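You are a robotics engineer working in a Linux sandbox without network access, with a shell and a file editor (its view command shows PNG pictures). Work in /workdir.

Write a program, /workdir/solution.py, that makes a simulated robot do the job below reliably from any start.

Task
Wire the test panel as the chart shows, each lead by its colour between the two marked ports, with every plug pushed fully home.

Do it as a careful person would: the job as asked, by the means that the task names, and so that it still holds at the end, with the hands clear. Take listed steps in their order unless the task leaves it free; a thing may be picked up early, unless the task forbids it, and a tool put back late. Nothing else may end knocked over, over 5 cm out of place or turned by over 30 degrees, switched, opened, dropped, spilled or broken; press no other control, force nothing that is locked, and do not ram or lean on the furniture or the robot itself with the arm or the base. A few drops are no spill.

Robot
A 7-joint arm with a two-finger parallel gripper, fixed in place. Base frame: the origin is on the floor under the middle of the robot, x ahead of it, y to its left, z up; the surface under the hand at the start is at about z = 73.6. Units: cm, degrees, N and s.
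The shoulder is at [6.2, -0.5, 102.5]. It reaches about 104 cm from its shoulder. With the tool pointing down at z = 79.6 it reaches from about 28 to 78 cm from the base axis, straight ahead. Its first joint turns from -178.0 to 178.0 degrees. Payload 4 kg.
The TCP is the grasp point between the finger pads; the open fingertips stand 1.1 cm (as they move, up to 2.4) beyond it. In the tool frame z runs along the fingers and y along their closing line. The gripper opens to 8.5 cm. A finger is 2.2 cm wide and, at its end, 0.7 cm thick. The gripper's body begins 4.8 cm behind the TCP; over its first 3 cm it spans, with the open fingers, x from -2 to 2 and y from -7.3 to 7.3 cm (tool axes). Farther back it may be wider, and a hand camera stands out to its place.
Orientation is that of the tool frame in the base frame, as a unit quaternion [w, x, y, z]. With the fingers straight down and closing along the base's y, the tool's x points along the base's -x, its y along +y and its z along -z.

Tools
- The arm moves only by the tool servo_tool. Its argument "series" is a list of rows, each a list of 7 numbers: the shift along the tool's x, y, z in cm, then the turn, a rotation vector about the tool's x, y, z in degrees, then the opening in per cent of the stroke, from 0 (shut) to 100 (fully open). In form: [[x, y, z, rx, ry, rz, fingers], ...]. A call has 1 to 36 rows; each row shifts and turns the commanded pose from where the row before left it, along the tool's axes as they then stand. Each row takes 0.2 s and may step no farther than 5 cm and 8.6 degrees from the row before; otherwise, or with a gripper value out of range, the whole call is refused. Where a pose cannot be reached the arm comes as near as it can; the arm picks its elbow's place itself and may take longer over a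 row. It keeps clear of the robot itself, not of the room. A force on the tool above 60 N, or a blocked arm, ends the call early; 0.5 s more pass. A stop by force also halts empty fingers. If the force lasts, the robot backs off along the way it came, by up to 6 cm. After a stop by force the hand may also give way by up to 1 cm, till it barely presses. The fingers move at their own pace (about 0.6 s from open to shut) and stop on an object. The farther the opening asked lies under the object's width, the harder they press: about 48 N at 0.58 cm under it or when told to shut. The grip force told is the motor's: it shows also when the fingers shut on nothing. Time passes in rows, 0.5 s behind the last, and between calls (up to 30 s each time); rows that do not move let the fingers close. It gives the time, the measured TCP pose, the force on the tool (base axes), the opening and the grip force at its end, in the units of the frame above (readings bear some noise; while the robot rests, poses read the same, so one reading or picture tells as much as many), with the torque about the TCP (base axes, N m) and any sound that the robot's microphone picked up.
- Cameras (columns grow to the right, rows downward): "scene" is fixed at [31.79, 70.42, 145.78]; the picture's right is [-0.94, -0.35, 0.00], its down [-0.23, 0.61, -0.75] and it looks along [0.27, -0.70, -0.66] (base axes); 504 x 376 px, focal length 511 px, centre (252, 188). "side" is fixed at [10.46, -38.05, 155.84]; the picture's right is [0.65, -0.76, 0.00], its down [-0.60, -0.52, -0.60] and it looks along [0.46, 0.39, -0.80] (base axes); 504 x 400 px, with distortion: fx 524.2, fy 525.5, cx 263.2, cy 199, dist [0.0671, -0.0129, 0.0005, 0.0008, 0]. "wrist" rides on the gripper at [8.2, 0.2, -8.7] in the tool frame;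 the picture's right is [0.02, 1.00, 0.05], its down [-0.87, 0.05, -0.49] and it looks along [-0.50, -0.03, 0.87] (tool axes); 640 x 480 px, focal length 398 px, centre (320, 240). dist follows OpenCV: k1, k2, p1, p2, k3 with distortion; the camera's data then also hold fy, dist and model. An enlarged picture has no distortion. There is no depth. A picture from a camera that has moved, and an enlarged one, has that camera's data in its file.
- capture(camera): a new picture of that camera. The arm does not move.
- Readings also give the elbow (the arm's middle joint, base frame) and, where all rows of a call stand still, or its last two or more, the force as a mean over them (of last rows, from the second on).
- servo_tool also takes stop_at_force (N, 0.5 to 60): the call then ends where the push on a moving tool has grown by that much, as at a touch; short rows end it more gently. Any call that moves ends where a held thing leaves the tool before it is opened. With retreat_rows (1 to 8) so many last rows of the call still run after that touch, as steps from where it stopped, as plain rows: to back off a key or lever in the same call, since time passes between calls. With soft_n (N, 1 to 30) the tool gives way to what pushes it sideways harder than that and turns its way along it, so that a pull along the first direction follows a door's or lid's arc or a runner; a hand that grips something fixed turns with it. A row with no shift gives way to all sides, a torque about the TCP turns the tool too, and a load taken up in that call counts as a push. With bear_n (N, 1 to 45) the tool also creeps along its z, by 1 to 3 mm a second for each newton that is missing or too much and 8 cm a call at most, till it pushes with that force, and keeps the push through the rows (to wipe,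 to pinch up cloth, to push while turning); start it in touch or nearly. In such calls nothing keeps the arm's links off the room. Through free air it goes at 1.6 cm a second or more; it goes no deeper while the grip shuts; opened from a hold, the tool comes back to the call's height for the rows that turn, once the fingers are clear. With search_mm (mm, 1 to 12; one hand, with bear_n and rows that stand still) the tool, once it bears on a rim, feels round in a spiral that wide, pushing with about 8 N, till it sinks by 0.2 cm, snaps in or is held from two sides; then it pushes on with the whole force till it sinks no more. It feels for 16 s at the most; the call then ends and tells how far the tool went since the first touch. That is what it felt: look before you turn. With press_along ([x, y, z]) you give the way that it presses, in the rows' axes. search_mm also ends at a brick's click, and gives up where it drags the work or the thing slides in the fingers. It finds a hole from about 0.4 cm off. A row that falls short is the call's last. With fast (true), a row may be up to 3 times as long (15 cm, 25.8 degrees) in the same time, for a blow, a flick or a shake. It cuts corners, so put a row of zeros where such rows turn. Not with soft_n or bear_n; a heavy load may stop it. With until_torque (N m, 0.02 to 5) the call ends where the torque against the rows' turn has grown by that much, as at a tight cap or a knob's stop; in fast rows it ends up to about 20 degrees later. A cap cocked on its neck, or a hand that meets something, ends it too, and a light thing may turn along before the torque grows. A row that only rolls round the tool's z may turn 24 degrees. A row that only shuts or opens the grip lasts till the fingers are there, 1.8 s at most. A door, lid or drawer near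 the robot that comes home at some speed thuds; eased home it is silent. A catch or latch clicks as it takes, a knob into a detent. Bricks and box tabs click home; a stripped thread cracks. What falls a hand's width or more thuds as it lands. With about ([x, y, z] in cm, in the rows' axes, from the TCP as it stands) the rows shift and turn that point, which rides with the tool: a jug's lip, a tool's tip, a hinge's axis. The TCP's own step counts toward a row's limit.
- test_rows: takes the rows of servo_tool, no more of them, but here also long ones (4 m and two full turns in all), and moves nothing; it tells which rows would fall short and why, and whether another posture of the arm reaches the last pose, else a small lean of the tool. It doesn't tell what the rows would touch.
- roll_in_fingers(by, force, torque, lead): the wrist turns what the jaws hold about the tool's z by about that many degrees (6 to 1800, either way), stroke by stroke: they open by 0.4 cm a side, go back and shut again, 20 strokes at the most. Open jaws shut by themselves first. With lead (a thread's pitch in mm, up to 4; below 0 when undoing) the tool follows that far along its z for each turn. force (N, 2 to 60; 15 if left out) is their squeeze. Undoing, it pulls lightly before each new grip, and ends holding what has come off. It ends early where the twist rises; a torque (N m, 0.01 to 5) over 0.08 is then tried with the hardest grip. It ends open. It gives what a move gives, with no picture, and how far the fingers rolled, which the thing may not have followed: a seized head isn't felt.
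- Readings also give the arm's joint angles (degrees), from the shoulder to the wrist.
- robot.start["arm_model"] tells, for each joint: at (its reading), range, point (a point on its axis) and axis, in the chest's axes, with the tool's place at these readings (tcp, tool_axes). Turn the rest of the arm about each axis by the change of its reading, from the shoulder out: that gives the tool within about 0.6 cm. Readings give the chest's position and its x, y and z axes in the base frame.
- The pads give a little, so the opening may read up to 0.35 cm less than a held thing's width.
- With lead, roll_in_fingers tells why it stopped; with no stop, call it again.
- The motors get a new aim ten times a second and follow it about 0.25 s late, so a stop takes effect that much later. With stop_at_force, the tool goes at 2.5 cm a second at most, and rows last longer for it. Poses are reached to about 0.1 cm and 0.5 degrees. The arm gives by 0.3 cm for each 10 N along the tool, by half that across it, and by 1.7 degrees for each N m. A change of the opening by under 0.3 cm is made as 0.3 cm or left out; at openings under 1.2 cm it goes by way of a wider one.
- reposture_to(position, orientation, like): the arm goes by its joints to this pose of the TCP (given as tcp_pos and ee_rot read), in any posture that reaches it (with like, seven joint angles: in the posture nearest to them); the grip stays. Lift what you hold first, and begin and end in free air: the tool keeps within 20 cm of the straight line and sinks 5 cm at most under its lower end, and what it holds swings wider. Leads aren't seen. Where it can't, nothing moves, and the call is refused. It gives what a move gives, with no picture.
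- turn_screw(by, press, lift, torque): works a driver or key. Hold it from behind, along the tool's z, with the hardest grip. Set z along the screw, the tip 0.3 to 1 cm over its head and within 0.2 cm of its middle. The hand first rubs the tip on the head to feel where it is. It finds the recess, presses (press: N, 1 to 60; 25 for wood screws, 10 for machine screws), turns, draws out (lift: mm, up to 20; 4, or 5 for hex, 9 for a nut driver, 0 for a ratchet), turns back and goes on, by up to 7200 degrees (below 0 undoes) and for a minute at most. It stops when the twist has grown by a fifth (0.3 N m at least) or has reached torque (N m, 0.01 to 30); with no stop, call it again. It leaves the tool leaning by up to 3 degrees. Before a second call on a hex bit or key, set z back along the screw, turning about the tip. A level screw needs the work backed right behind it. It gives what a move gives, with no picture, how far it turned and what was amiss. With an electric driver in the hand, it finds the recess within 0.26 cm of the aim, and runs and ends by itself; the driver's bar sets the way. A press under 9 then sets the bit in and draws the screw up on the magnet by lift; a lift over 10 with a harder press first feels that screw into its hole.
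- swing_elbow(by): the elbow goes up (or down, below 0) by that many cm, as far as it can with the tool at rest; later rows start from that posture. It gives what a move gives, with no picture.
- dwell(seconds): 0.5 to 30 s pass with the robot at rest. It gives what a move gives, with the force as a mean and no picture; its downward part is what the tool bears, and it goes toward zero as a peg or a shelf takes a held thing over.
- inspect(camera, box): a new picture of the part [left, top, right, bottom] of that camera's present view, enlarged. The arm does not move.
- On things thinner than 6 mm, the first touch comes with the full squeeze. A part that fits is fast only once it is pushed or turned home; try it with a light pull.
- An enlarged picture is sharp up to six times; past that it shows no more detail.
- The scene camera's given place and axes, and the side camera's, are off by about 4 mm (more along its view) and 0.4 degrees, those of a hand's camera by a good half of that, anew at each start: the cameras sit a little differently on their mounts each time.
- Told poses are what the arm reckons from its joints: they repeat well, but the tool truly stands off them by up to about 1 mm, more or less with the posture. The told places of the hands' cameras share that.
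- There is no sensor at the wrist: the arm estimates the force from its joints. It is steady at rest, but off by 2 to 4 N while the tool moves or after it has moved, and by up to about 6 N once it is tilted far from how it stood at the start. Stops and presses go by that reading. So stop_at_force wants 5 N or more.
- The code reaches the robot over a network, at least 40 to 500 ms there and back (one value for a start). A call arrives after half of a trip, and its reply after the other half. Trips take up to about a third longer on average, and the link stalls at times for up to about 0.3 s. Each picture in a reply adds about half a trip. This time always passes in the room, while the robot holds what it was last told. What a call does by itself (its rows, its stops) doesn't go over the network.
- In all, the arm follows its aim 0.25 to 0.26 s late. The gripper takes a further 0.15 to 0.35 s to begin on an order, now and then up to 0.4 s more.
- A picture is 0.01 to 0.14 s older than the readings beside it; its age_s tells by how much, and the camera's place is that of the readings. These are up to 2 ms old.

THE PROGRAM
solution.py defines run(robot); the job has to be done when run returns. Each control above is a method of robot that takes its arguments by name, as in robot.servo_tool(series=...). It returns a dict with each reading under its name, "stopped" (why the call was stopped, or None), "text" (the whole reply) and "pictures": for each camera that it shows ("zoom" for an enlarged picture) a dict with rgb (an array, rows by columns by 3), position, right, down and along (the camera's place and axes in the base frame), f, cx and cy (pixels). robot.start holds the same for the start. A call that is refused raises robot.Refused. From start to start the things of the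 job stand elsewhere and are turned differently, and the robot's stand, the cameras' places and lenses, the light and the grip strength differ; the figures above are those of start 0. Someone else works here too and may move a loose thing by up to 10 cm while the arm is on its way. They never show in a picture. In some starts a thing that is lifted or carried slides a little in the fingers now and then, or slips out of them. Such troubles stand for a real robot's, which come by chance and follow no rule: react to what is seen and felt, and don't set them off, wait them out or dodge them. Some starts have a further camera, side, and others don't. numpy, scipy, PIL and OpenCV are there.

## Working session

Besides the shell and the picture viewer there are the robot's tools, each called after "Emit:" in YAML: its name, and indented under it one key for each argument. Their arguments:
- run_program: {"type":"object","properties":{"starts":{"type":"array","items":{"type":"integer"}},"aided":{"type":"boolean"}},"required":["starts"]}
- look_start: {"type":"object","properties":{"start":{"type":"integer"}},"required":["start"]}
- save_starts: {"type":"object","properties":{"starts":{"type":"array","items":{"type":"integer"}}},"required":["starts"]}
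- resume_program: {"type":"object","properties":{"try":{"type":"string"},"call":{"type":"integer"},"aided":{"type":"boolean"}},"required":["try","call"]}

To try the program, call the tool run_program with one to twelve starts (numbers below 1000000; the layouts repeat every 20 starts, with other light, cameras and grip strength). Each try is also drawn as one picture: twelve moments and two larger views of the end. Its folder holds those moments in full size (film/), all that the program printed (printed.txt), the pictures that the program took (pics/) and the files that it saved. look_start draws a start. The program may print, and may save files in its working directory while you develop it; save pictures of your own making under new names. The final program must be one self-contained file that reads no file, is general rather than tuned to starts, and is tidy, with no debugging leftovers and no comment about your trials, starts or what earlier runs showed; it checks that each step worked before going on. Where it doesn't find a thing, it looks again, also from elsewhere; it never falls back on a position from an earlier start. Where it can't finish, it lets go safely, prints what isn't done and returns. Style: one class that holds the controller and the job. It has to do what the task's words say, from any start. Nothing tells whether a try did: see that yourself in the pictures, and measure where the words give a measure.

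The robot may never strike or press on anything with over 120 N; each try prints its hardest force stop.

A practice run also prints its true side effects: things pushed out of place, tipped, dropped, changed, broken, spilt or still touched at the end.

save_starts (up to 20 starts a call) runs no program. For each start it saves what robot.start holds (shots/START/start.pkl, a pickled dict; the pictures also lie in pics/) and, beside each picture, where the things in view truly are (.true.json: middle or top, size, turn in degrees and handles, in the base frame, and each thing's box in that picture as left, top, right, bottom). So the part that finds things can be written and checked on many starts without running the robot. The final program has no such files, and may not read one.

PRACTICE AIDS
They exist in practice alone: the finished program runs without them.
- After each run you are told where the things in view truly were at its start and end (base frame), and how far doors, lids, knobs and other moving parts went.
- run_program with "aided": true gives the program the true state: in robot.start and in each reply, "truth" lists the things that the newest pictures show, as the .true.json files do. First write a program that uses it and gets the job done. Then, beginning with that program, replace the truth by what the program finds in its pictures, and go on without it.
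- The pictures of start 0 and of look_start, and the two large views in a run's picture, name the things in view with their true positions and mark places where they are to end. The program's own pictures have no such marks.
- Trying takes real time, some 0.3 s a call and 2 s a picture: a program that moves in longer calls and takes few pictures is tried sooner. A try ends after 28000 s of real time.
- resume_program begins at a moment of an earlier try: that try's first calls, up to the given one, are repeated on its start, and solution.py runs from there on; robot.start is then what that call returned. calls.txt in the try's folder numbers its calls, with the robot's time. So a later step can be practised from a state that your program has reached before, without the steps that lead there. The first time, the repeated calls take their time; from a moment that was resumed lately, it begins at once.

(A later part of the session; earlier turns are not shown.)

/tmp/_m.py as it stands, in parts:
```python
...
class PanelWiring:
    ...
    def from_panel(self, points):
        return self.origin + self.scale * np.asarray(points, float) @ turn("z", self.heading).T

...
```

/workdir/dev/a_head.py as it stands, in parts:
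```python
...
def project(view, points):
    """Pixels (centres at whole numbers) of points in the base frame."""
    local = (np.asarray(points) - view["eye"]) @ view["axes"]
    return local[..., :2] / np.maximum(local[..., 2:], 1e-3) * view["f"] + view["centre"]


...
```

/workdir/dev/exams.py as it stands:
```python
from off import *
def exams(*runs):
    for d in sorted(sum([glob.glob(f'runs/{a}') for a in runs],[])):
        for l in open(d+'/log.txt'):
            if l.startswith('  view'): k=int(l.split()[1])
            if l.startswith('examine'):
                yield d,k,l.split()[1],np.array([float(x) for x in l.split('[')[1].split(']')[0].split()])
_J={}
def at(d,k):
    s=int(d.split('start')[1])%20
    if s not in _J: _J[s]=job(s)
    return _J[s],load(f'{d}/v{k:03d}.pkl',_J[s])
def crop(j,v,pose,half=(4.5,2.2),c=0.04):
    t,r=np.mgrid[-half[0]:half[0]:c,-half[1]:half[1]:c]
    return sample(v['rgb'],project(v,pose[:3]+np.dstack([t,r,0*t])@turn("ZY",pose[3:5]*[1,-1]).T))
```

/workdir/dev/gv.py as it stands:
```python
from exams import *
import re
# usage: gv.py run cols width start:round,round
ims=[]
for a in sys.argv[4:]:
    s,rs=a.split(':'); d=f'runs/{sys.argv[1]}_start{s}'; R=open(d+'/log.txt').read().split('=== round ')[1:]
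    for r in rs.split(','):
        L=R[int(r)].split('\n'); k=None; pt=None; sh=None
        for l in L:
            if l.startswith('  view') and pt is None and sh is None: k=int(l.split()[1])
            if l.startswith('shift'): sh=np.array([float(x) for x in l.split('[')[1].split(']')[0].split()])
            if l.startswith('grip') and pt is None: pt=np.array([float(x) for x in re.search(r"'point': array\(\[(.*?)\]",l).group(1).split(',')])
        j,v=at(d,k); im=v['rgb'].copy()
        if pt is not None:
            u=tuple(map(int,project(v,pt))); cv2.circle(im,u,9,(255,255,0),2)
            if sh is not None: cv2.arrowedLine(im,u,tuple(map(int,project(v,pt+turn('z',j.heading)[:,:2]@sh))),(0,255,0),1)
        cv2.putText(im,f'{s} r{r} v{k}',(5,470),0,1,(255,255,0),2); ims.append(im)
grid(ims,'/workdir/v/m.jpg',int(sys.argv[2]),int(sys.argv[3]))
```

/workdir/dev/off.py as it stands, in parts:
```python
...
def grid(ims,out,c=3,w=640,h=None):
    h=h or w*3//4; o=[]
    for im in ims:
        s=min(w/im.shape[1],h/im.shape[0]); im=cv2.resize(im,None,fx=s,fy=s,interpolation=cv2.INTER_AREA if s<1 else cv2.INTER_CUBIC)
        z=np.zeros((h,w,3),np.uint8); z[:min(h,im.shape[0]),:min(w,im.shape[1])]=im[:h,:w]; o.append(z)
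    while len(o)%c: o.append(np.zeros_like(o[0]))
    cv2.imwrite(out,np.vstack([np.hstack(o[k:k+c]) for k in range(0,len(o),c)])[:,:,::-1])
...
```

Emit:
run_program:
  starts: [151,152,153,154,155,156,157,158,168,170,179,199]

```text
start 151: the program ran to its end; ended at 662 s after 305 calls; force stops 0; side effects: none; picture: runs/032_start151/film.png
truly, at the start (base frame, cm): black patch lead middle [23.7, -44.9, 74.0]; black patch plug middle [36.7, -41.1, 74.3], turned 89.0 degrees; black patch plug middle [37.5, -45.1, 74.3], turned 97.0 degrees; white patch lead middle [24.1, -54.4, 74.1]; white patch plug middle [27.0, -45.1, 74.3], turned 157.0 degrees; white patch plug middle [31.0, -47.7, 74.4], turned 143.0 degrees; red patch lead middle [40.6, -38.3, 74.5]; red patch plug middle [32.8, -33.5, 74.3], turned 18.0 degrees; red patch plug middle [42.9, -27.2, 74.3], turned 178.0 degrees; blue patch lead middle [19.6, -43.4, 74.0]; blue patch plug middle [29.3, -32.2, 74.3], turned 111.0 degrees; blue patch plug middle [31.2, -37.3, 74.3], turned 140.0 degrees; test panel middle [50.4, -54.8, 77.9], turned -150.0 degrees
truly, at the end (base frame, cm): black patch lead middle [52.6, -31.3, 75.0]; black patch plug middle [68.4, -36.4, 77.6], turned 24.0 degrees; black patch plug middle [48.9, -47.5, 77.6], turned 26.0 degrees; white patch lead middle [51.5, -38.5, 76.2]; white patch plug middle [60.8, -41.0, 77.6], turned 28.0 degrees; white patch plug middle [52.9, -45.4, 77.6], turned 29.0 degrees; red patch lead middle [33.9, -48.5, 75.9]; red patch plug middle [41.0, -52.2, 77.6], turned 29.0 degrees; red patch plug middle [33.2, -56.7, 77.6], turned 30.0 degrees; blue patch lead middle [28.1, -52.7, 75.2]; blue patch plug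 middle [25.4, -61.0, 77.6], turned 29.0 degrees; blue patch plug middle [45.0, -50.0, 77.6], turned 28.0 degrees; test panel middle [50.4, -54.8, 77.9], turned -150.0 degrees

start 152: the program ran to its end; ended at 803 s after 307 calls; force stops 0; side effects: none; picture: runs/032_start152/film.png
truly, at the start (base frame, cm): black patch lead middle [49.1, 8.1, 74.7]; black patch plug middle [44.7, 21.3, 75.0], turned -171.0 degrees; black patch plug middle [48.7, 21.9, 75.0], turned -171.0 degrees; white patch lead middle [53.5, 7.7, 75.1]; white patch plug middle [52.1, 18.3, 75.0], turned -178.0 degrees; white patch plug middle [55.3, 15.9, 75.0], turned -168.0 degrees; red patch lead middle [47.9, 31.5, 75.3]; red patch plug middle [39.7, 24.4, 75.0], turned -32.0 degrees; red patch plug middle [43.7, 29.7, 75.0], turned -175.0 degrees; blue patch lead middle [38.0, -6.2, 74.7]; blue patch plug middle [34.1, 9.3, 75.0], turned 163.0 degrees; blue patch plug middle [36.0, 4.2, 75.0], turned -149.0 degrees; test panel middle [67.2, 31.9, 79.0], turned -84.0 degrees
truly, at the end (base frame, cm): black patch lead middle [46.2, 44.3, 75.9]; black patch plug middle [56.9, 58.0, 78.6], turned 93.0 degrees; black patch plug middle [59.4, 33.6, 78.6], turned 94.0 degrees; white patch lead middle [50.3, 42.3, 77.1]; white patch plug middle [59.1, 38.6, 78.7], turned 95.0 degrees; white patch plug middle [58.1, 48.3, 78.7], turned 96.0 degrees; red patch lead middle [55.8, 17.8, 76.6]; red patch plug middle [60.6, 23.8, 78.7], turned 95.0 degrees; red patch plug middle [61.6, 14.0, 78.7], turned 95.0 degrees; blue patch lead middle [49.8, 13.2, 76.0]; blue patch plug middle [60.1, 28.7, 78.7], turned 95.0 degrees; blue patch plug middle [62.6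, 4.3, 78.7], turned 96.0 degrees; test panel middle [67.3, 31.9, 79.0], turned -84.0 degrees

start 153: the program ran to its end; ended at 960 s after 368 calls; force stops 0; side effects: none; picture: runs/032_start153/film.png
truly, at the start (base frame, cm): black patch lead middle [42.7, -2.2, 74.4]; black patch plug middle [37.0, 10.3, 74.7], turned -165.0 degrees; black patch plug middle [40.9, 11.3, 74.7], turned -165.0 degrees; white patch lead middle [62.2, -4.5, 74.5]; white patch plug middle [57.2, 0.5, 74.7], turned -166.0 degrees; white patch plug middle [64.5, 7.6, 74.8], turned 168.0 degrees; red patch lead middle [51.5, 25.7, 75.2]; red patch plug middle [45.5, 20.6, 74.7], turned -176.0 degrees; red patch plug middle [43.1, 23.4, 74.7], turned -66.0 degrees; blue patch lead middle [51.6, -7.8, 74.5]; blue patch plug middle [36.3, -2.2, 74.7], turned -119.0 degrees; blue patch plug middle [48.0, 4.3, 74.7], turned -97.0 degrees
truly, at the end (base frame, cm): black patch lead middle [49.0, 37.8, 75.3]; black patch plug middle [58.7, 51.6, 77.8], turned 100.0 degrees; black patch plug middle [62.8, 30.9, 77.8], turned 98.0 degrees; white patch lead middle [54.4, 36.1, 76.7]; white patch plug middle [62.2, 35.1, 77.8], turned 101.0 degrees; white patch plug middle [60.5, 43.4, 77.8], turned 101.0 degrees; red patch lead middle [58.8, 17.4, 76.4]; red patch plug middle [64.7, 22.5, 77.8], turned -76.0 degrees; red patch plug middle [66.4, 14.1, 77.8], turned 101.0 degrees; blue patch lead middle [59.2, 13.3, 75.4]; blue patch plug middle [68.0, 5.9, 77.8], turned 101.0 degrees; blue patch plug middle [63.9, 26.7, 77.8], turned 100.0 degrees; test panel middle [69.8, 30.0, 78.1], turned -79.0 degrees

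start 154: the program ran to its end; ended at 948 s after 369 calls; force stops 0; side effects: none; picture: runs/032_start154/film.png
truly, at the start (base frame, cm): black patch lead middle [48.5, 4.1, 75.2]; black patch plug middle [46.4, 15.2, 75.6], turned -38.0 degrees; black patch plug middle [42.0, 16.0, 75.5], turned -159.0 degrees; white patch lead middle [56.2, 7.5, 75.6]; white patch plug middle [58.7, 16.9, 75.5], turned 154.0 degrees; white patch plug middle [62.3, 15.1, 75.5], turned 154.0 degrees; red patch lead middle [51.5, 23.4, 75.2]; red patch plug middle [42.2, 26.4, 75.5], turned -124.0 degrees; red patch plug middle [44.5, 29.8, 75.5], turned -125.0 degrees; blue patch lead middle [40.5, -2.9, 75.3]; blue patch plug middle [36.4, 5.4, 75.5], turned -59.0 degrees; blue patch plug middle [35.0, 11.0, 75.6], turned -47.0 degrees
truly, at the end (base frame, cm): black patch lead middle [59.7, 46.9, 78.2]; black patch plug middle [65.7, 30.0, 79.1], turned -81.0 degrees; black patch plug middle [64.0, 54.3, 79.1], turned 94.0 degrees; white patch lead middle [57.3, 39.6, 77.2]; white patch plug middle [65.6, 35.0, 79.1], turned 93.0 degrees; white patch plug middle [64.9, 44.7, 79.1], turned 94.0 degrees; red patch lead middle [61.6, 13.5, 76.7]; red patch plug middle [66.6, 20.2, 79.1], turned 94.0 degrees; red patch plug middle [67.3, 10.4, 79.2], turned 94.0 degrees; blue patch lead middle [64.3, 7.7, 76.6]; blue patch plug middle [68.0, 0.8, 79.2], turned -89.0 degrees; blue patch plug middle [66.3, 25.1, 79.1], turned -83.0 degrees; test panel middle [73.5, 28.1, 79.5], turned -86.0 degrees

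start 155: the program ran to its end; ended at 982 s after 402 calls; force stops 0; side effects: none; picture: runs/032_start155/film.png
truly, at the start (base frame, cm): black patch lead middle [57.7, -11.2, 74.0]; black patch plug middle [58.5, -2.7, 74.3], turned 171.0 degrees; black patch plug middle [66.3, 2.7, 74.2], turned 139.0 degrees; white patch lead middle [61.1, -24.8, 74.6]; white patch plug middle [58.3, -15.6, 74.3], turned -95.0 degrees; white patch plug middle [62.5, -15.3, 74.2], turned -176.0 degrees; red patch lead middle [58.3, 8.3, 74.0]; red patch plug middle [48.9, 6.1, 74.2], turned -101.0 degrees; red patch plug middle [49.9, 15.2, 74.3], turned -126.0 degrees; blue patch lead middle [49.9, -14.8, 74.0]; blue patch plug middle [50.3, 0.1, 74.2], turned 153.0 degrees; blue patch plug middle [49.8, -4.8, 74.3], turned -35.0 degrees; test panel middle [77.3, 7.6, 78.0], turned -93.0 degrees
truly, at the end (base frame, cm): black patch lead middle [61.2, 17.1, 75.6]; black patch plug middle [70.1, 10.2, 77.6], turned 77.0 degrees; black patch plug middle [71.2, 33.5, 77.7], turned -83.0 degrees; white patch lead middle [63.6, 21.9, 75.9]; white patch plug middle [71.0, 24.3, 77.7], turned -93.0 degrees; white patch plug middle [70.6, 15.0, 77.7], turned 85.0 degrees; red patch lead middle [62.9, -4.5, 75.8]; red patch plug middle [69.9, 0.8, 77.7], turned 87.0 degrees; red patch plug middle [69.5, -8.5, 77.7], turned 87.0 degrees; blue patch lead middle [62.9, -8.0, 75.1]; blue patch plug middle [70.2, 5.5, 77.7], turned 78.0 degrees; blue patch plug middle [69.1, -17.7, 77.7], turned 79.0 degrees; test panel middle [77.3, 7.6, 78.0], turned -93.0 degrees

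start 156: the program ran to its end; ended at 806 s after 315 calls; force stops 0; side effects: none; picture: runs/032_start156/film.png
truly, at the start (base frame, cm): black patch lead middle [52.7, -8.0, 74.1]; black patch plug middle [46.7, 3.7, 74.1], turned -171.0 degrees; black patch plug middle [49.7, 5.4, 74.1], turned 172.0 degrees; white patch lead middle [55.4, -8.0, 74.3]; white patch plug middle [60.2, 1.7, 74.1], turned 142.0 degrees; white patch plug middle [63.9, -4.4, 74.1], turned 144.0 degrees; red patch lead middle [59.8, 8.6, 74.1]; red patch plug middle [50.0, 9.4, 74.1], turned -104.0 degrees; red patch plug middle [51.6, 13.9, 74.1], turned -108.0 degrees; blue patch lead middle [37.4, -12.5, 73.7]; blue patch plug middle [40.6, 3.0, 74.1], turned 164.0 degrees; blue patch plug middle [43.0, -2.0, 74.1], turned 150.0 degrees
truly, at the end (base frame, cm): black patch lead middle [72.2, 29.5, 77.7]; black patch plug middle [71.3, 10.9, 77.6], turned 76.0 degrees; black patch plug middle [76.5, 34.6, 77.6], turned 78.0 degrees; white patch lead middle [65.5, 22.5, 76.1]; white patch plug middle [72.6, 15.6, 77.6], turned 77.0 degrees; white patch plug middle [74.6, 25.1, 77.6], turned 78.0 degrees; red patch lead middle [60.9, -2.6, 75.6]; red patch plug middle [67.3, -8.2, 77.6], turned 77.0 degrees; red patch plug middle [69.4, 1.2, 77.6], turned 78.0 degrees; blue patch lead middle [58.5, -7.1, 76.9]; blue patch plug middle [65.3, -17.6, 77.7], turned 78.0 degrees; blue patch plug middle [70.5, 6.0, 77.6], turned 77.0 degrees; test panel middle [78.2, 6.9, 78.0], turned -102.0 degrees

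start 157: the program ran to its end; ended at 1304 s after 559 calls; force stops 0; side effects: none; picture: runs/032_start157/film.png
truly, at the start (base frame, cm): black patch lead middle [56.3, -0.9, 73.6]; black patch plug middle [53.7, 12.6, 73.9], turned -179.0 degrees; black patch plug middle [57.7, 12.7, 73.9], turned -179.0 degrees; white patch lead middle [49.4, -12.0, 73.9]; white patch plug middle [52.8, -2.7, 73.9], turned 149.0 degrees; white patch plug middle [55.5, -5.3, 73.9], turned 147.0 degrees; red patch lead middle [55.1, 16.8, 73.8]; red patch plug middle [46.8, 18.7, 74.0], turned -114.0 degrees; red patch plug middle [45.6, 17.3, 73.9], turned -97.0 degrees; blue patch lead middle [43.6, -4.5, 73.6]; blue patch plug middle [40.6, 6.6, 73.9], turned -127.0 degrees; blue patch plug middle [40.9, 9.6, 73.9], turned -164.0 degrees
truly, at the end (base frame, cm): black patch lead middle [60.8, 33.9, 75.6]; black patch plug middle [71.8, 45.4, 77.1], turned -98.0 degrees; black patch plug middle [69.2, 23.8, 77.1], turned 83.0 degrees; white patch lead middle [62.7, 34.1, 76.0]; white patch plug middle [69.9, 28.1, 77.1], turned 82.0 degrees; white patch plug middle [70.9, 36.8, 77.1], turned 83.0 degrees; red patch lead middle [60.1, 11.0, 75.3]; red patch plug middle [67.3, 6.3, 77.1], turned 83.0 degrees; red patch plug middle [68.3, 15.0, 77.1], turned 83.0 degrees; blue patch lead middle [55.1, 9.8, 74.8]; blue patch plug middle [68.8, 19.4, 77.1], turned -96.0 degrees; blue patch plug middle [66.2, -2.3, 77.1], turned 84.0 degrees; test panel middle [75.7, 20.8, 77.4], turned -97.0 degrees

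start 158: the program ran to its end; ended at 713 s after 303 calls; force stops 0; side effects: none; picture: runs/032_start158/film.png
truly, at the start (base frame, cm): black patch lead middle [49.4, -4.3, 75.3]; black patch plug middle [55.2, 7.0, 75.6], turned 145.0 degrees; black patch plug middle [57.3, 6.9, 75.6], turned 159.0 degrees; white patch lead middle [50.5, 17.3, 75.3]; white patch plug middle [46.0, 23.8, 75.6], turned -12.0 degrees; white patch plug middle [54.1, 27.7, 75.6], turned 145.0 degrees; red patch lead middle [44.4, 32.0, 76.0]; red patch plug middle [36.8, 31.4, 75.6], turned -149.0 degrees; red patch plug middle [35.3, 36.3, 75.6], turned -105.0 degrees; blue patch lead middle [42.0, 9.8, 75.4]; blue patch plug middle [32.3, 22.1, 75.7], turned -153.0 degrees; blue patch plug middle [34.7, 17.5, 75.6], turned -121.0 degrees; test panel middle [65.7, 34.5, 79.0], turned -75.0 degrees
truly, at the end (base frame, cm): black patch lead middle [45.9, 41.7, 76.1]; black patch plug middle [58.8, 34.9, 78.7], turned 103.0 degrees; black patch plug middle [53.3, 55.3, 78.7], turned 105.0 degrees; white patch lead middle [49.3, 40.8, 77.0]; white patch plug middle [57.9, 39.1, 78.7], turned -58.0 degrees; white patch plug middle [55.7, 47.2, 78.7], turned -75.0 degrees; red patch lead middle [59.4, 19.8, 77.0]; red patch plug middle [61.3, 26.6, 78.7], turned 105.0 degrees; red patch plug middle [63.5, 18.4, 78.7], turned 106.0 degrees; blue patch lead middle [55.6, 16.1, 76.6]; blue patch plug middle [60.2, 30.8, 78.7], turned 105.0 degrees; blue patch plug middle [65.7, 10.3, 78.7], turned 106.0 degrees; test panel middle [65.8, 34.5, 79.0], turned -75.0 degrees

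start 168: the program ran to its end; ended at 895 s after 346 calls; force stops 0; side effects: none; picture: runs/032_start168/film.png
truly, at the start (base frame, cm): black patch lead middle [56.6, -35.4, 73.5]; black patch plug middle [50.2, -22.8, 73.7], turned -41.0 degrees; black patch plug middle [62.1, -23.6, 73.7], turned -136.0 degrees; white patch lead middle [57.9, -15.1, 73.5]; white patch plug middle [53.0, -6.6, 73.7], turned -166.0 degrees; white patch plug middle [57.1, -5.6, 73.7], turned -168.0 degrees; red patch lead middle [59.9, 3.9, 73.4]; red patch plug middle [50.5, 2.6, 73.7], turned -94.0 degrees; red patch plug middle [50.7, 4.2, 73.7], turned -88.0 degrees; blue patch lead middle [41.8, -24.5, 73.4]; blue patch plug middle [43.2, -13.6, 73.7], turned 180.0 degrees; blue patch plug middle [43.2, -9.1, 73.7], turned -166.0 degrees
truly, at the end (base frame, cm): black patch lead middle [65.1, 17.4, 75.0]; black patch plug middle [73.6, 4.7, 77.2], turned -81.0 degrees; black patch plug middle [78.0, 27.8, 77.2], turned 79.0 degrees; white patch lead middle [66.9, 14.2, 75.4]; white patch plug middle [76.5, 18.6, 77.2], turned -100.0 degrees; white patch plug middle [74.7, 9.3, 77.2], turned 79.0 degrees; red patch lead middle [66.3, -9.9, 75.0]; red patch plug middle [72.1, -4.7, 77.2], turned 79.0 degrees; red patch plug middle [70.3, -14.0, 77.2], turned 80.0 degrees; blue patch lead middle [60.4, -9.7, 74.6]; blue patch plug middle [68.6, -23.2, 77.2], turned 79.0 degrees; blue patch plug middle [73.0, -0.1, 77.2], turned 79.0 degrees; test panel middle [80.5, 1.0, 77.5], turned -101.0 degrees

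start 170: the program ran to its end; ended at 800 s after 298 calls; force stops 0; side effects: none; picture: runs/032_start170/film.png
truly, at the start (base frame, cm): black patch lead middle [52.6, -12.8, 74.3]; black patch plug middle [46.4, -0.1, 74.6], turned -165.0 degrees; black patch plug middle [56.7, 0.9, 74.6], turned 148.0 degrees; white patch lead middle [59.2, -15.8, 74.3]; white patch plug middle [58.5, -5.5, 74.6], turned 178.0 degrees; white patch plug middle [61.9, -7.3, 74.6], turned 165.0 degrees; red patch lead middle [59.5, 9.4, 74.3]; red patch plug middle [49.9, 8.4, 74.6], turned -97.0 degrees; red patch plug middle [50.3, 12.9, 74.7], turned -100.0 degrees; blue patch lead middle [36.8, -22.7, 74.2]; blue patch plug middle [39.4, -8.4, 74.6], turned 154.0 degrees; blue patch plug middle [42.8, -10.5, 74.6], turned 153.0 degrees
truly, at the end (base frame, cm): black patch lead middle [61.5, 21.5, 75.4]; black patch plug middle [70.5, 8.8, 78.2], turned 83.0 degrees; black patch plug middle [72.7, 33.0, 78.2], turned 85.0 degrees; white patch lead middle [64.5, 19.6, 76.2]; white patch plug middle [72.1, 23.4, 78.2], turned 85.0 degrees; white patch plug middle [71.2, 13.7, 78.2], turned 84.0 degrees; red patch lead middle [61.6, -6.5, 76.8]; red patch plug middle [69.8, -1.1, 78.2], turned 85.0 degrees; red patch plug middle [68.9, -10.8, 78.2], turned 85.0 degrees; blue patch lead middle [59.7, -11.9, 76.1]; blue patch plug middle [68.0, -20.4, 78.2], turned 85.0 degrees; blue patch plug middle [70.3, 3.8, 78.2], turned 84.0 degrees; test panel middle [77.9, 5.6, 78.5], turned -95.0 degrees

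start 179: the program ran to its end; ended at 1184 s after 510 calls; force stops 0; side effects: none; picture: runs/032_start179/film.png
truly, at the start (base frame, cm): black patch lead middle [53.3, -7.3, 73.6]; black patch plug middle [51.6, 6.3, 73.9], turned 177.0 degrees; black patch plug middle [55.6, 6.2, 73.9], turned 177.0 degrees; white patch lead middle [53.8, -19.5, 74.0]; white patch plug middle [49.7, -10.9, 73.9], turned -167.0 degrees; white patch plug middle [53.9, -10.1, 73.9], turned -170.0 degrees; red patch lead middle [54.0, 14.3, 73.6]; red patch plug middle [45.2, 13.6, 73.9], turned -103.0 degrees; red patch plug middle [44.5, 16.7, 74.0], turned -103.0 degrees; blue patch lead middle [38.1, -12.7, 73.6]; blue patch plug middle [35.7, -2.7, 73.9], turned -130.0 degrees; blue patch plug middle [33.0, -0.1, 73.9], turned -106.0 degrees; test panel middle [72.1, 11.0, 77.4], turned -97.0 degrees
truly, at the end (base frame, cm): black patch lead middle [55.4, 25.8, 75.1]; black patch plug middle [65.8, 14.0, 77.0], turned -101.0 degrees; black patch plug middle [68.4, 35.4, 77.1], turned 83.0 degrees; white patch lead middle [59.2, 24.3, 75.4]; white patch plug middle [66.6, 18.3, 77.1], turned 81.0 degrees; white patch plug middle [67.6, 26.8, 77.1], turned 82.0 degrees; red patch lead middle [56.7, 1.0, 75.4]; red patch plug middle [63.9, -3.3, 77.1], turned 83.0 degrees; red patch plug middle [64.9, 5.2, 77.1], turned 83.0 degrees; blue patch lead middle [56.2, 0.1, 75.4]; blue patch plug middle [62.9, -11.8, 77.1], turned 82.0 degrees; blue patch plug middle [65.5, 9.6, 77.1], turned 77.0 degrees; test panel middle [72.3, 11.0, 77.4], turned -97.0 degrees

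start 199: the program ran to its end; ended at 1493 s after 639 calls; force stops 0; side effects: none; picture: runs/032_start199/film.png
truly, at the start (base frame, cm): black patch lead middle [53.3, -7.3, 73.6]; black patch plug middle [51.6, 6.3, 73.9], turned 177.0 degrees; black patch plug middle [55.6, 6.2, 73.9], turned 177.0 degrees; white patch lead middle [53.8, -19.5, 74.0]; white patch plug middle [49.7, -10.9, 73.9], turned -167.0 degrees; white patch plug middle [53.9, -10.1, 73.9], turned -170.0 degrees; red patch lead middle [54.0, 14.3, 73.6]; red patch plug middle [45.2, 13.6, 73.9], turned -104.0 degrees; red patch plug middle [44.6, 16.7, 74.0], turned -103.0 degrees; blue patch lead middle [38.1, -12.7, 73.6]; blue patch plug middle [35.6, -2.7, 73.9], turned -130.0 degrees; blue patch plug middle [33.0, -0.2, 73.9], turned -106.0 degrees; test panel middle [72.1, 11.0, 77.4], turned -97.0 degrees
truly, at the end (base frame, cm): black patch lead middle [54.9, 26.0, 75.3]; black patch plug middle [65.7, 13.9, 77.0], turned -99.0 degrees; black patch plug middle [68.4, 35.3, 77.1], turned 85.0 degrees; white patch lead middle [59.2, 24.7, 75.3]; white patch plug middle [66.5, 18.3, 77.1], turned 82.0 degrees; white patch plug middle [67.5, 26.8, 77.1], turned 81.0 degrees; red patch lead middle [58.5, 0.7, 75.0]; red patch plug middle [64.9, 5.2, 77.1], turned 83.0 degrees; red patch plug middle [63.8, -3.4, 77.1], turned 83.0 degrees; blue patch lead middle [51.4, 10.3, 74.6]; blue patch plug middle [63.9, 12.3, 73.9], turned 124.0 degrees; blue patch plug middle [65.4, 9.6, 77.1], turned 80.0 degrees; test panel middle [72.2, 10.9, 77.4], turned -97.0 degrees
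```

```bash
cd /workdir && ./br3 runs/032_*; grep -h -A1 "^SIDE" runs/032_*/log.txt | awk '/^gap 0/ {printf "%s/%s ", $4,$5}'; echo; ./br2 runs/032_start199 runs/032_start179 runs/032_start157 | cut -c1-170
```

```text
032_start151 r10: gap7=0.06/1.0 END8 
032_start152 r8: END8 
032_start153 r8: END8 
032_start154 r10: NOPORT49 FAIL 1.36 END8 
032_start155 r13: G(1.0,0.1) CAUGHT CAUGHT TUG END8 
032_start156 r8: END8 
032_start157 r20: OVER G(1.1,0.0) OOR OOR OOR NOPORT46 FAIL 1.21 OVER CAUGHT CAUGHT TUG CAUGHT CAUGHT TUG G(1.3,0.0) CAUGHT CAUGHT TUG G(1.5,0.2) CAUGHT CAUGHT TUG G(1.6,0.1) CAUGHT CAUGHT TUG G(1.3,0.0) END8 
032_start158 r9: END8 
032_start168 r9: gap0=0.17/0.99 gap7=0.03/1.0 END8 
032_start170 r8: END8 
032_start179 r17: SLID22 [ -0.1   0.1   0.1 -16.5] SLID23 [  0.8   0.    0.2 -26.4] SLID24 [  0.6  -0.   -0.2 -18.9] NOPORT24 FAIL 1.2 CAUGHT CAUGHT TUG CAUGHT CAUGHT FAIL 1.2 CAUGHT CAUGHT FAIL 1.2 gap4=0.06/0.91 P(4 n7 max12 end0.1 NO) END8 
032_start199 r24: CAUGHT SLID22 [  0.   -0.   -0.3 -27.1] NOPORT23 FAIL 1.17 CAUGHT CAUGHT TUG CAUGHT CAUGHT TUG G(1.0,-0.0) CAUGHT CAUGHT TUG G(1.3,0.0) CAUGHT CAUGHT TUG G(1.3,0.0) CAUGHT CAUGHT TUG G(1.5,0.0) CAUGHT CAUGHT TUG G(1.8,0.1) CAUGHT CAUGHT TUG G(2.0,0.2) CAUGHT CAUGHT TUG G(2.2,-0.1) G(2.1,-0.0) CAUGHT CAUGHT TUG G(2.4,0.0) CAUGHT CAUGHT TUG G(2.6,0.0) gap4=0.06/0.94 P(4 n5 max11 end0.1 NO) END [0, 1, 2, 3, 4, 5, 6] 
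-0.084/0.97 -0.028/0.98 0.02/0.99 -0.062/0.86 -0.074/0.92 -0.01/0.86 0.017/0.94 -0.051/0.98 0.166/0.99 -0.09/0.94 -0.029/1.0 -0.025/0.96 
##### runs/032_start199
 survey 43 0.022 chart8
ok2 r1 c54 v19: s1 ex-white CAUGHT SLID22 [  0.   -0.   -0.3 -27.1] NOPORT23 FAIL 1.17 None gap1=0.17/0.13
r2 c83 v25: s1 ex-white shift [-5.  4.] 3
ok1 r4 c133 v33: s6 ex-red shift [ 6. -8.] 4
ok5 ok6 ok3 r8 c249 v54: s1 ex-black shift [-10.  -1.] 9 G(0.5,-0.1)
r9 c268 v58: s1 ex-black G(0.8,0.3) P(0 n5 max5) ok0
r10 c302 v65: s2 ex-blue G(0.5,0.0) P(4 n6 max9) ok4
r11 c333 v70: s1 ex-blue shift [-9. -4.] 8 G(0.5,0.0) CAUGHT CAUGHT TUG
r12 c354 v74: s1 ex-blue shift [-9. -4.] 11 G(0.7,0.0) CAUGHT CAUGHT TUG
r13 c375 v78: s1 ex-blue shift [-4. -6.] 14 G(1.0,-0.0) CAUGHT CAUGHT TUG
r14 c396 v82: s1 ex-blue shift [ 1. -5.] 17 G(1.3,0.0)
r15 c415 v86: s2 ex-blue shift [-8. -6.] 5 G(0.9,0.0) CAUGHT CAUGHT TUG
r16 c436 v90: s1 ex-blue shift [-12.  -5.] 10 G(1.3,0.0) CAUGHT CAUGHT TUG
r17 c457 v94: s1 ex-blue shift [-7. -5.] 13 G(1.5,0.0) CAUGHT CAUGHT TUG
r18 c478 v98: s1 ex-blue shift [-5.  1.] 15 G(1.8,0.1) CAUGHT CAUGHT TUG
r19 c499 v102: s1 ex-blue shift [-10.  -7.] 8 G(2.0,0.2) CAUGHT CAUGHT TUG
r20 c520 v106: s2 ex-blue shift [-1. -5.] 17 G(2.2,-0.1)
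r21 c539 v110: s2 ex-blue shift [-8. -1.] 13 G(2.1,-0.0) CAUGHT CAUGHT TUG
r22 c560 v114: s2 ex-blue shift [-5.  1.] 15 G(2.4,0.0) CAUGHT CAUGHT TUG
r23 c581 v118: s2 ex-blue shift [-1.  5.] 18 G(2.6,0.0) ok0 ok1 ok2 ok3 gap4=0.06/0.94 P(4 n5 max11 end0.1 NO) ok4 ok5 ok6 gap7=-0.08/0.21 SIDE ok0 SIDE gap7=0.60/0.12 EN
##### runs/032_start179
 survey 41 0.019 chart8
r0 c20 v13: s10 ex-white P(2 n7 max10) ok2
r1 c55 v19: s1 ex-white G(0.4,0.0) SLID22 [ -0.1   0.1   0.1 -16.5] SLID23 [  0.8   0.    0.2 -26.4] SLID24 [  0.6  -0.   -0.2 -18.9] NOPORT24 FAIL 1.2 None gap1=1.41/0.1
r2 c85 v26: s1 ex-white shift [-3.  4.] 1
ok1 r4 c136 v34: s6 ex-red shift [ 3. -4.] 5
ok5 ok6 ok4 r8 c256 v55: s2 ex-blue shift [-7. -5.] 3 G(0.4,0.0) CAUGHT CAUGHT TUG
r9 c279 v60: s1 ex-blue CAUGHT CAUGHT FAIL 1.2 None gap7=-0.07/0.22
r10 c303 v64: s1 ex-blue shift [-10.  -7.] 4 covered G(0.3,3.2)
r11 c315 v67: s1 ex-blue shift [-10.  -8.] 4 G(0.3,4.0)
ok3 r13 c363 v77: s1 ex-black shift [-7.  1.] 2
ok0 r15 c411 v85: s1 ex-blue G(0.7,-0.0) CAUGHT CAUGHT FAIL 1.2 None gap7=-0.08/0.22
r16 c436 v89: s1 ex-blue P(7 n7 max7) ok7 ok0 ok1 ok2 ok3 gap4=0.06/0.91 P(4 n7 max12 end0.1 NO) ok4 ok5 ok6 ok7 SIDE ok0 SIDE ok7 END [0, 1, 2, 3, 4, 5, 6, 7]
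##### runs/032_start157
 survey 47 0.010 chart8
r0 c20 v13: s8 ex-white G(0.5,0.2) P(2 n6 max6) ok2
r1 c53 v19: s1 ex-white SLID22 [-1.   0.   0.1  8.7] SLID23 [ 0.   0.   0.1 -5.8] P(1 n9 max8) ok1
r2 c91 v25: s6 ex-black shift [-6. -4.] 2
ok3 r4 c144 v35: s2 ex-black shift [ -4. -10.] 4 covered OVER G(0.9,4.0)
r5 c158 v39: s2 ex-black shift [-5.  2.] 1 covered G(1.1,0.0)
r6 c177 v43: s1 POSTURE ex-black OOR OOR OOR NOPORT46 FAIL 1.21 None gap0=0.40/0.21
r7 c203 v48: s1 ex-black shift [ -2. -12.] 4 covered OVER
r8 c221 v51: s5 ex-red shift [ 2. -6.] 3
r9 c240 v55: POSTURE s5 ex-red G(0.9,0.0) P(5 n7 max9) ok5
ok6 r11 c308 v66: s3 ex-blue G(0.5,0.0) SLID70 [-0.6 -0.  -0.3 -2.7] P(4 n9 max7) ok4
r12 c348 v73: s2 ex-blue shift [-11.  -1.] 4 CAUGHT CAUGHT TUG
r13 c369 v77: s1 ex-blue shift [-11.  -1.] 12 G(0.8,0.4) CAUGHT CAUGHT TUG
r14 c391 v81: s1 ex-blue shift [-11.  -1.] 4 G(1.3,0.0) CAUGHT CAUGHT TUG
r15 c412 v85: s1 ex-blue shift [-5. -2.] 19 G(1.5,0.2) CAUGHT CAUGHT TUG
ok0 r17 c466 v95: s1 ex-blue shift [-11.  -1.] 7 G(1.6,0.1) CAUGHT CAUGHT TUG
r18 c487 v99: s1 ex-blue shift [-13.  -2.] 9 G(1.3,0.0)
r19 c506 v103: s1 ex-blue P(7 n5 max6) ok7 ok0 ok1 ok2 ok3 ok4 ok5 ok6 ok7 SIDE ok0 SIDE ok7 END [0, 1, 2, 3, 4, 5, 6, 7]
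```

```bash
cd /workdir && cat > dev/vs3.py <<'E'
from exams import *
# crops round a panel place: start:view:x:y
ims=[]
for a in sys.argv[4:]:
    s,k,*xy=a.split(':'); j,v=at(f'runs/{sys.argv[1]}_start{s}',int(k)); im=v['rgb']
    if xy:
        c=np.clip(project(v,j.from_panel([float(xy[0]),float(xy[1]),1])),[160,120],[480,360]).astype(int)
        im=cv2.resize(im[c[1]-120:c[1]+120,c[0]-160:c[0]+160],(640,480),interpolation=cv2.INTER_CUBIC)
    im=im.copy(); cv2.putText(im,f'{s}:{k}',(5,28),0,1,(255,255,0),2); ims.append(im)
grid(ims,'/workdir/v/m.jpg',int(sys.argv[2]),int(sys.argv[3]))
E
./py dev/vs3.py 032 4 400 199:33 199:65 199:69 199:72 179:50 179:54 179:60:-8:0 179:85:-8:0 157:66 157:72 157:99:-8:0 157:103:-8:0
```

```text
(no output)
```

View /workdir/v/m.jpg

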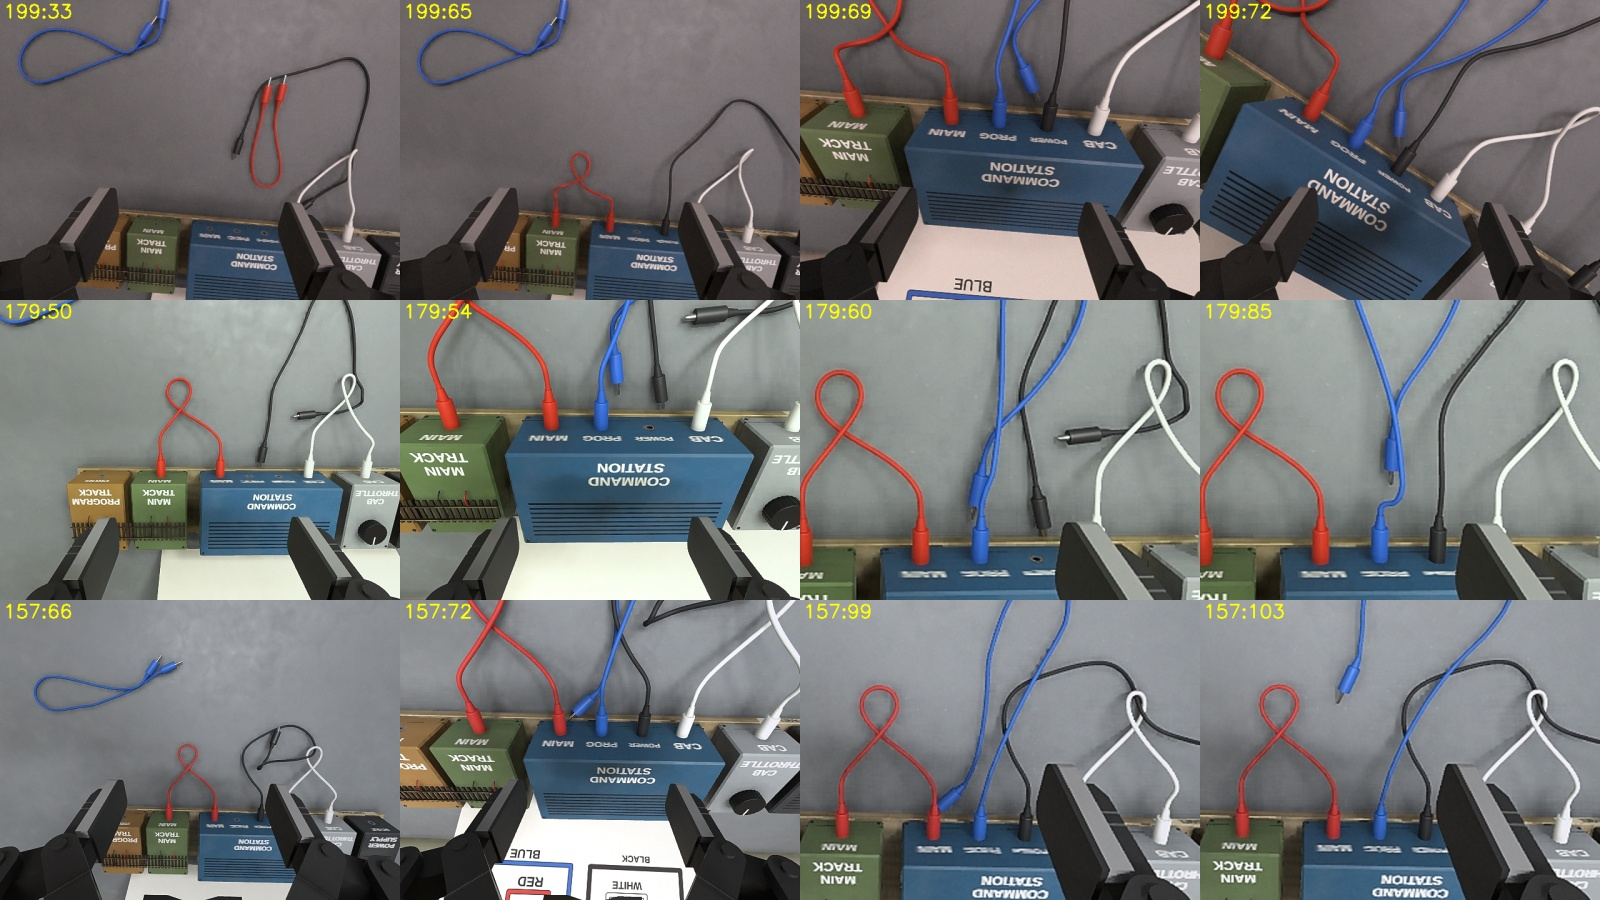

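```bash
cd /workdir && ./py dev/gv.py 032 4 400 199:11,12,15,17 157:12,13,18 179:9; ./rd 032_start199 11 | grep -A12 "^grip" | cut -c1-150;  ./rd 032_start157 12 | grep -A6 "^grip" | cut -c1-150; ./rd 032_start179 9 | grep -A8 "^grip" | cut -c1-150
```

```text
grip {'cost': 0.47145880510674326, 'place': array([55.243, 11.846, 75.758]), 'attitude': array([-14.734, 0. , 0. ]), 'opening': 1.6, 'point': array([5
 . t912.1 [55.23 11.85 75.82] [-14.7 0.1 0.2] F [0.5 0.7 3.1] gap 0.24 41.2 J [-13 58 -47 93 -129 -52 -68] 
 . t915.5 [54.52 11.48 78.94] [-14.9 0.1 0.7] F [4.1 -0.3 0.1] gap 0.24 40.9 J [-14 54 -48 94 -132 -54 -67] stopped in row 13: the force on the tool c
CAUGHT
 . t917.1 [55. 11.93 75.74] [-14.4 0. 0.3] F [1.6 0.5 2.8] gap 0.24 40.7 J [-12 57 -46 94 -129 -52 -68] 
 . t919.7 [54.55 11.68 77.68] [-14.5 0. 0.3] F [1.5 0.5 -0.7] gap 0.24 40.4 J [-14 55 -47 94 -131 -53 -67] stopped in row 9: the force on the tool cha
CAUGHT
 . t920.9 [55.02 11.94 75.82] [-14.8 0.3 0.2] F [1.3 -0.8 2.2] gap 0.24 41.3 J [-13 57 -46 93 -130 -52 -68] 
TUG
 . t921.9 [55.05 11.96 75.94] [-14.8 0.1 0.2] F [-0.9 0.5 0.6] gap 0.24 40.8 J [-13 57 -46 93 -130 -52 -68] 
 . t923.7 [55.06 11.96 75.94] [-14.8 0.1 0.2] F [-1.3 0.6 0.4] gap 2.44 0.0 J [-13 57 -46 93 -130 -52 -68] 
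 . t925.3 [55.04 11.92 78.95] [-14.8 0.3 0.2] F [-1.5 1. -2. ] gap 2.44 0.1 J [-14 54 -48 93 -133 -55 -66] 
 . t929.4 [55.05 11.94 86.83] [-14.8 0.3 0.2] F [-0.2 0.8 -1.8] gap 2.44 0.0 J [-16 48 -53 89 -139 -64 -61] 
grip {'cost': 0.28, 'place': array([65.165, 20.078, 75.624]), 'attitude': array([-24.5, 0. , 0. ]), 'opening': 1.6, 'point': array([65.165, 20.078, 73
 . t908.5 [65.17 20.09 75.62] [-24.5 0. -0. ] F [1. 0.9 0.1] gap 0.32 47.9 J [3 66 -38 63 -141 -63 -66] 
 . t909.9 [65.08 20.03 75.82] [-24.5 -0.1 -0.1] F [3.3 -0.5 -2.6] gap 0.32 47.6 J [3 65 -38 63 -141 -64 -66] stopped in row 3: the force on the tool c
CAUGHT
 . t910.8 [65.14 20.16 75.68] [-24.5 0. -0. ] F [1. -1.8 -1.2] gap 0.32 48.0 J [3 66 -38 63 -141 -64 -66] 
 . t912.0 [65.08 20.08 75.8 ] [-24.5 -0. -0.1] F [4. -0.5 -3.9] gap 0.32 47.7 J [3 65 -38 63 -141 -64 -66] stopped in row 3: the force on the tool cha
CAUGHT
grip {'cost': 0.08, 'place': array([61.378, 10.823, 75.757]), 'attitude': array([-15.9 , 0. , 3.909]), 'opening': 2.235475265715759, 'point': array([6
 . t696.6 [61.4 10.83 75.79] [-16.2 -0. 3.9] F [0.4 -0.1 0.7] gap 1.2 68.0 J [-6 56 -32 84 -141 -48 -57] 
 . t698.2 [61.33 10.77 78.22] [-16.2 -0. 3.9] F [0.4 -0.2 -2.8] gap 1.2 67.9 J [-6 54 -34 84 -142 -51 -56] 
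 . t699.9 [60.14 10.69 79.16] [-15.8 0.1 2.2] F [-2.3 0.6 -3.7] gap 1.2 67.7 J [-7 53 -35 84 -144 -53 -54] stopped in row 2: the force on the tool cha
CAUGHT
 . t700.9 [61.28 11.1 78.63] [-15.5 0.1 2.3] F [-6.6 3.3 1.9] gap 1.2 67.7 J [-7 54 -35 82 -143 -53 -54] 
 . t702.3 [61.12 11.08 78.97] [-15.2 0.4 2.5] F [-1.2 2.9 -0.3] gap 1.2 67.4 J [-7 54 -35 82 -143 -53 -54] stopped in row 4: the force on the tool cha
CAUGHT
 . t703.1 [61.19 10.91 78.26] [-15.2 0.4 2.4] F [-3.1 4.6 3.2] gap 1.2 67.9 J [-7 54 -35 82 -143 -52 -54] 
```

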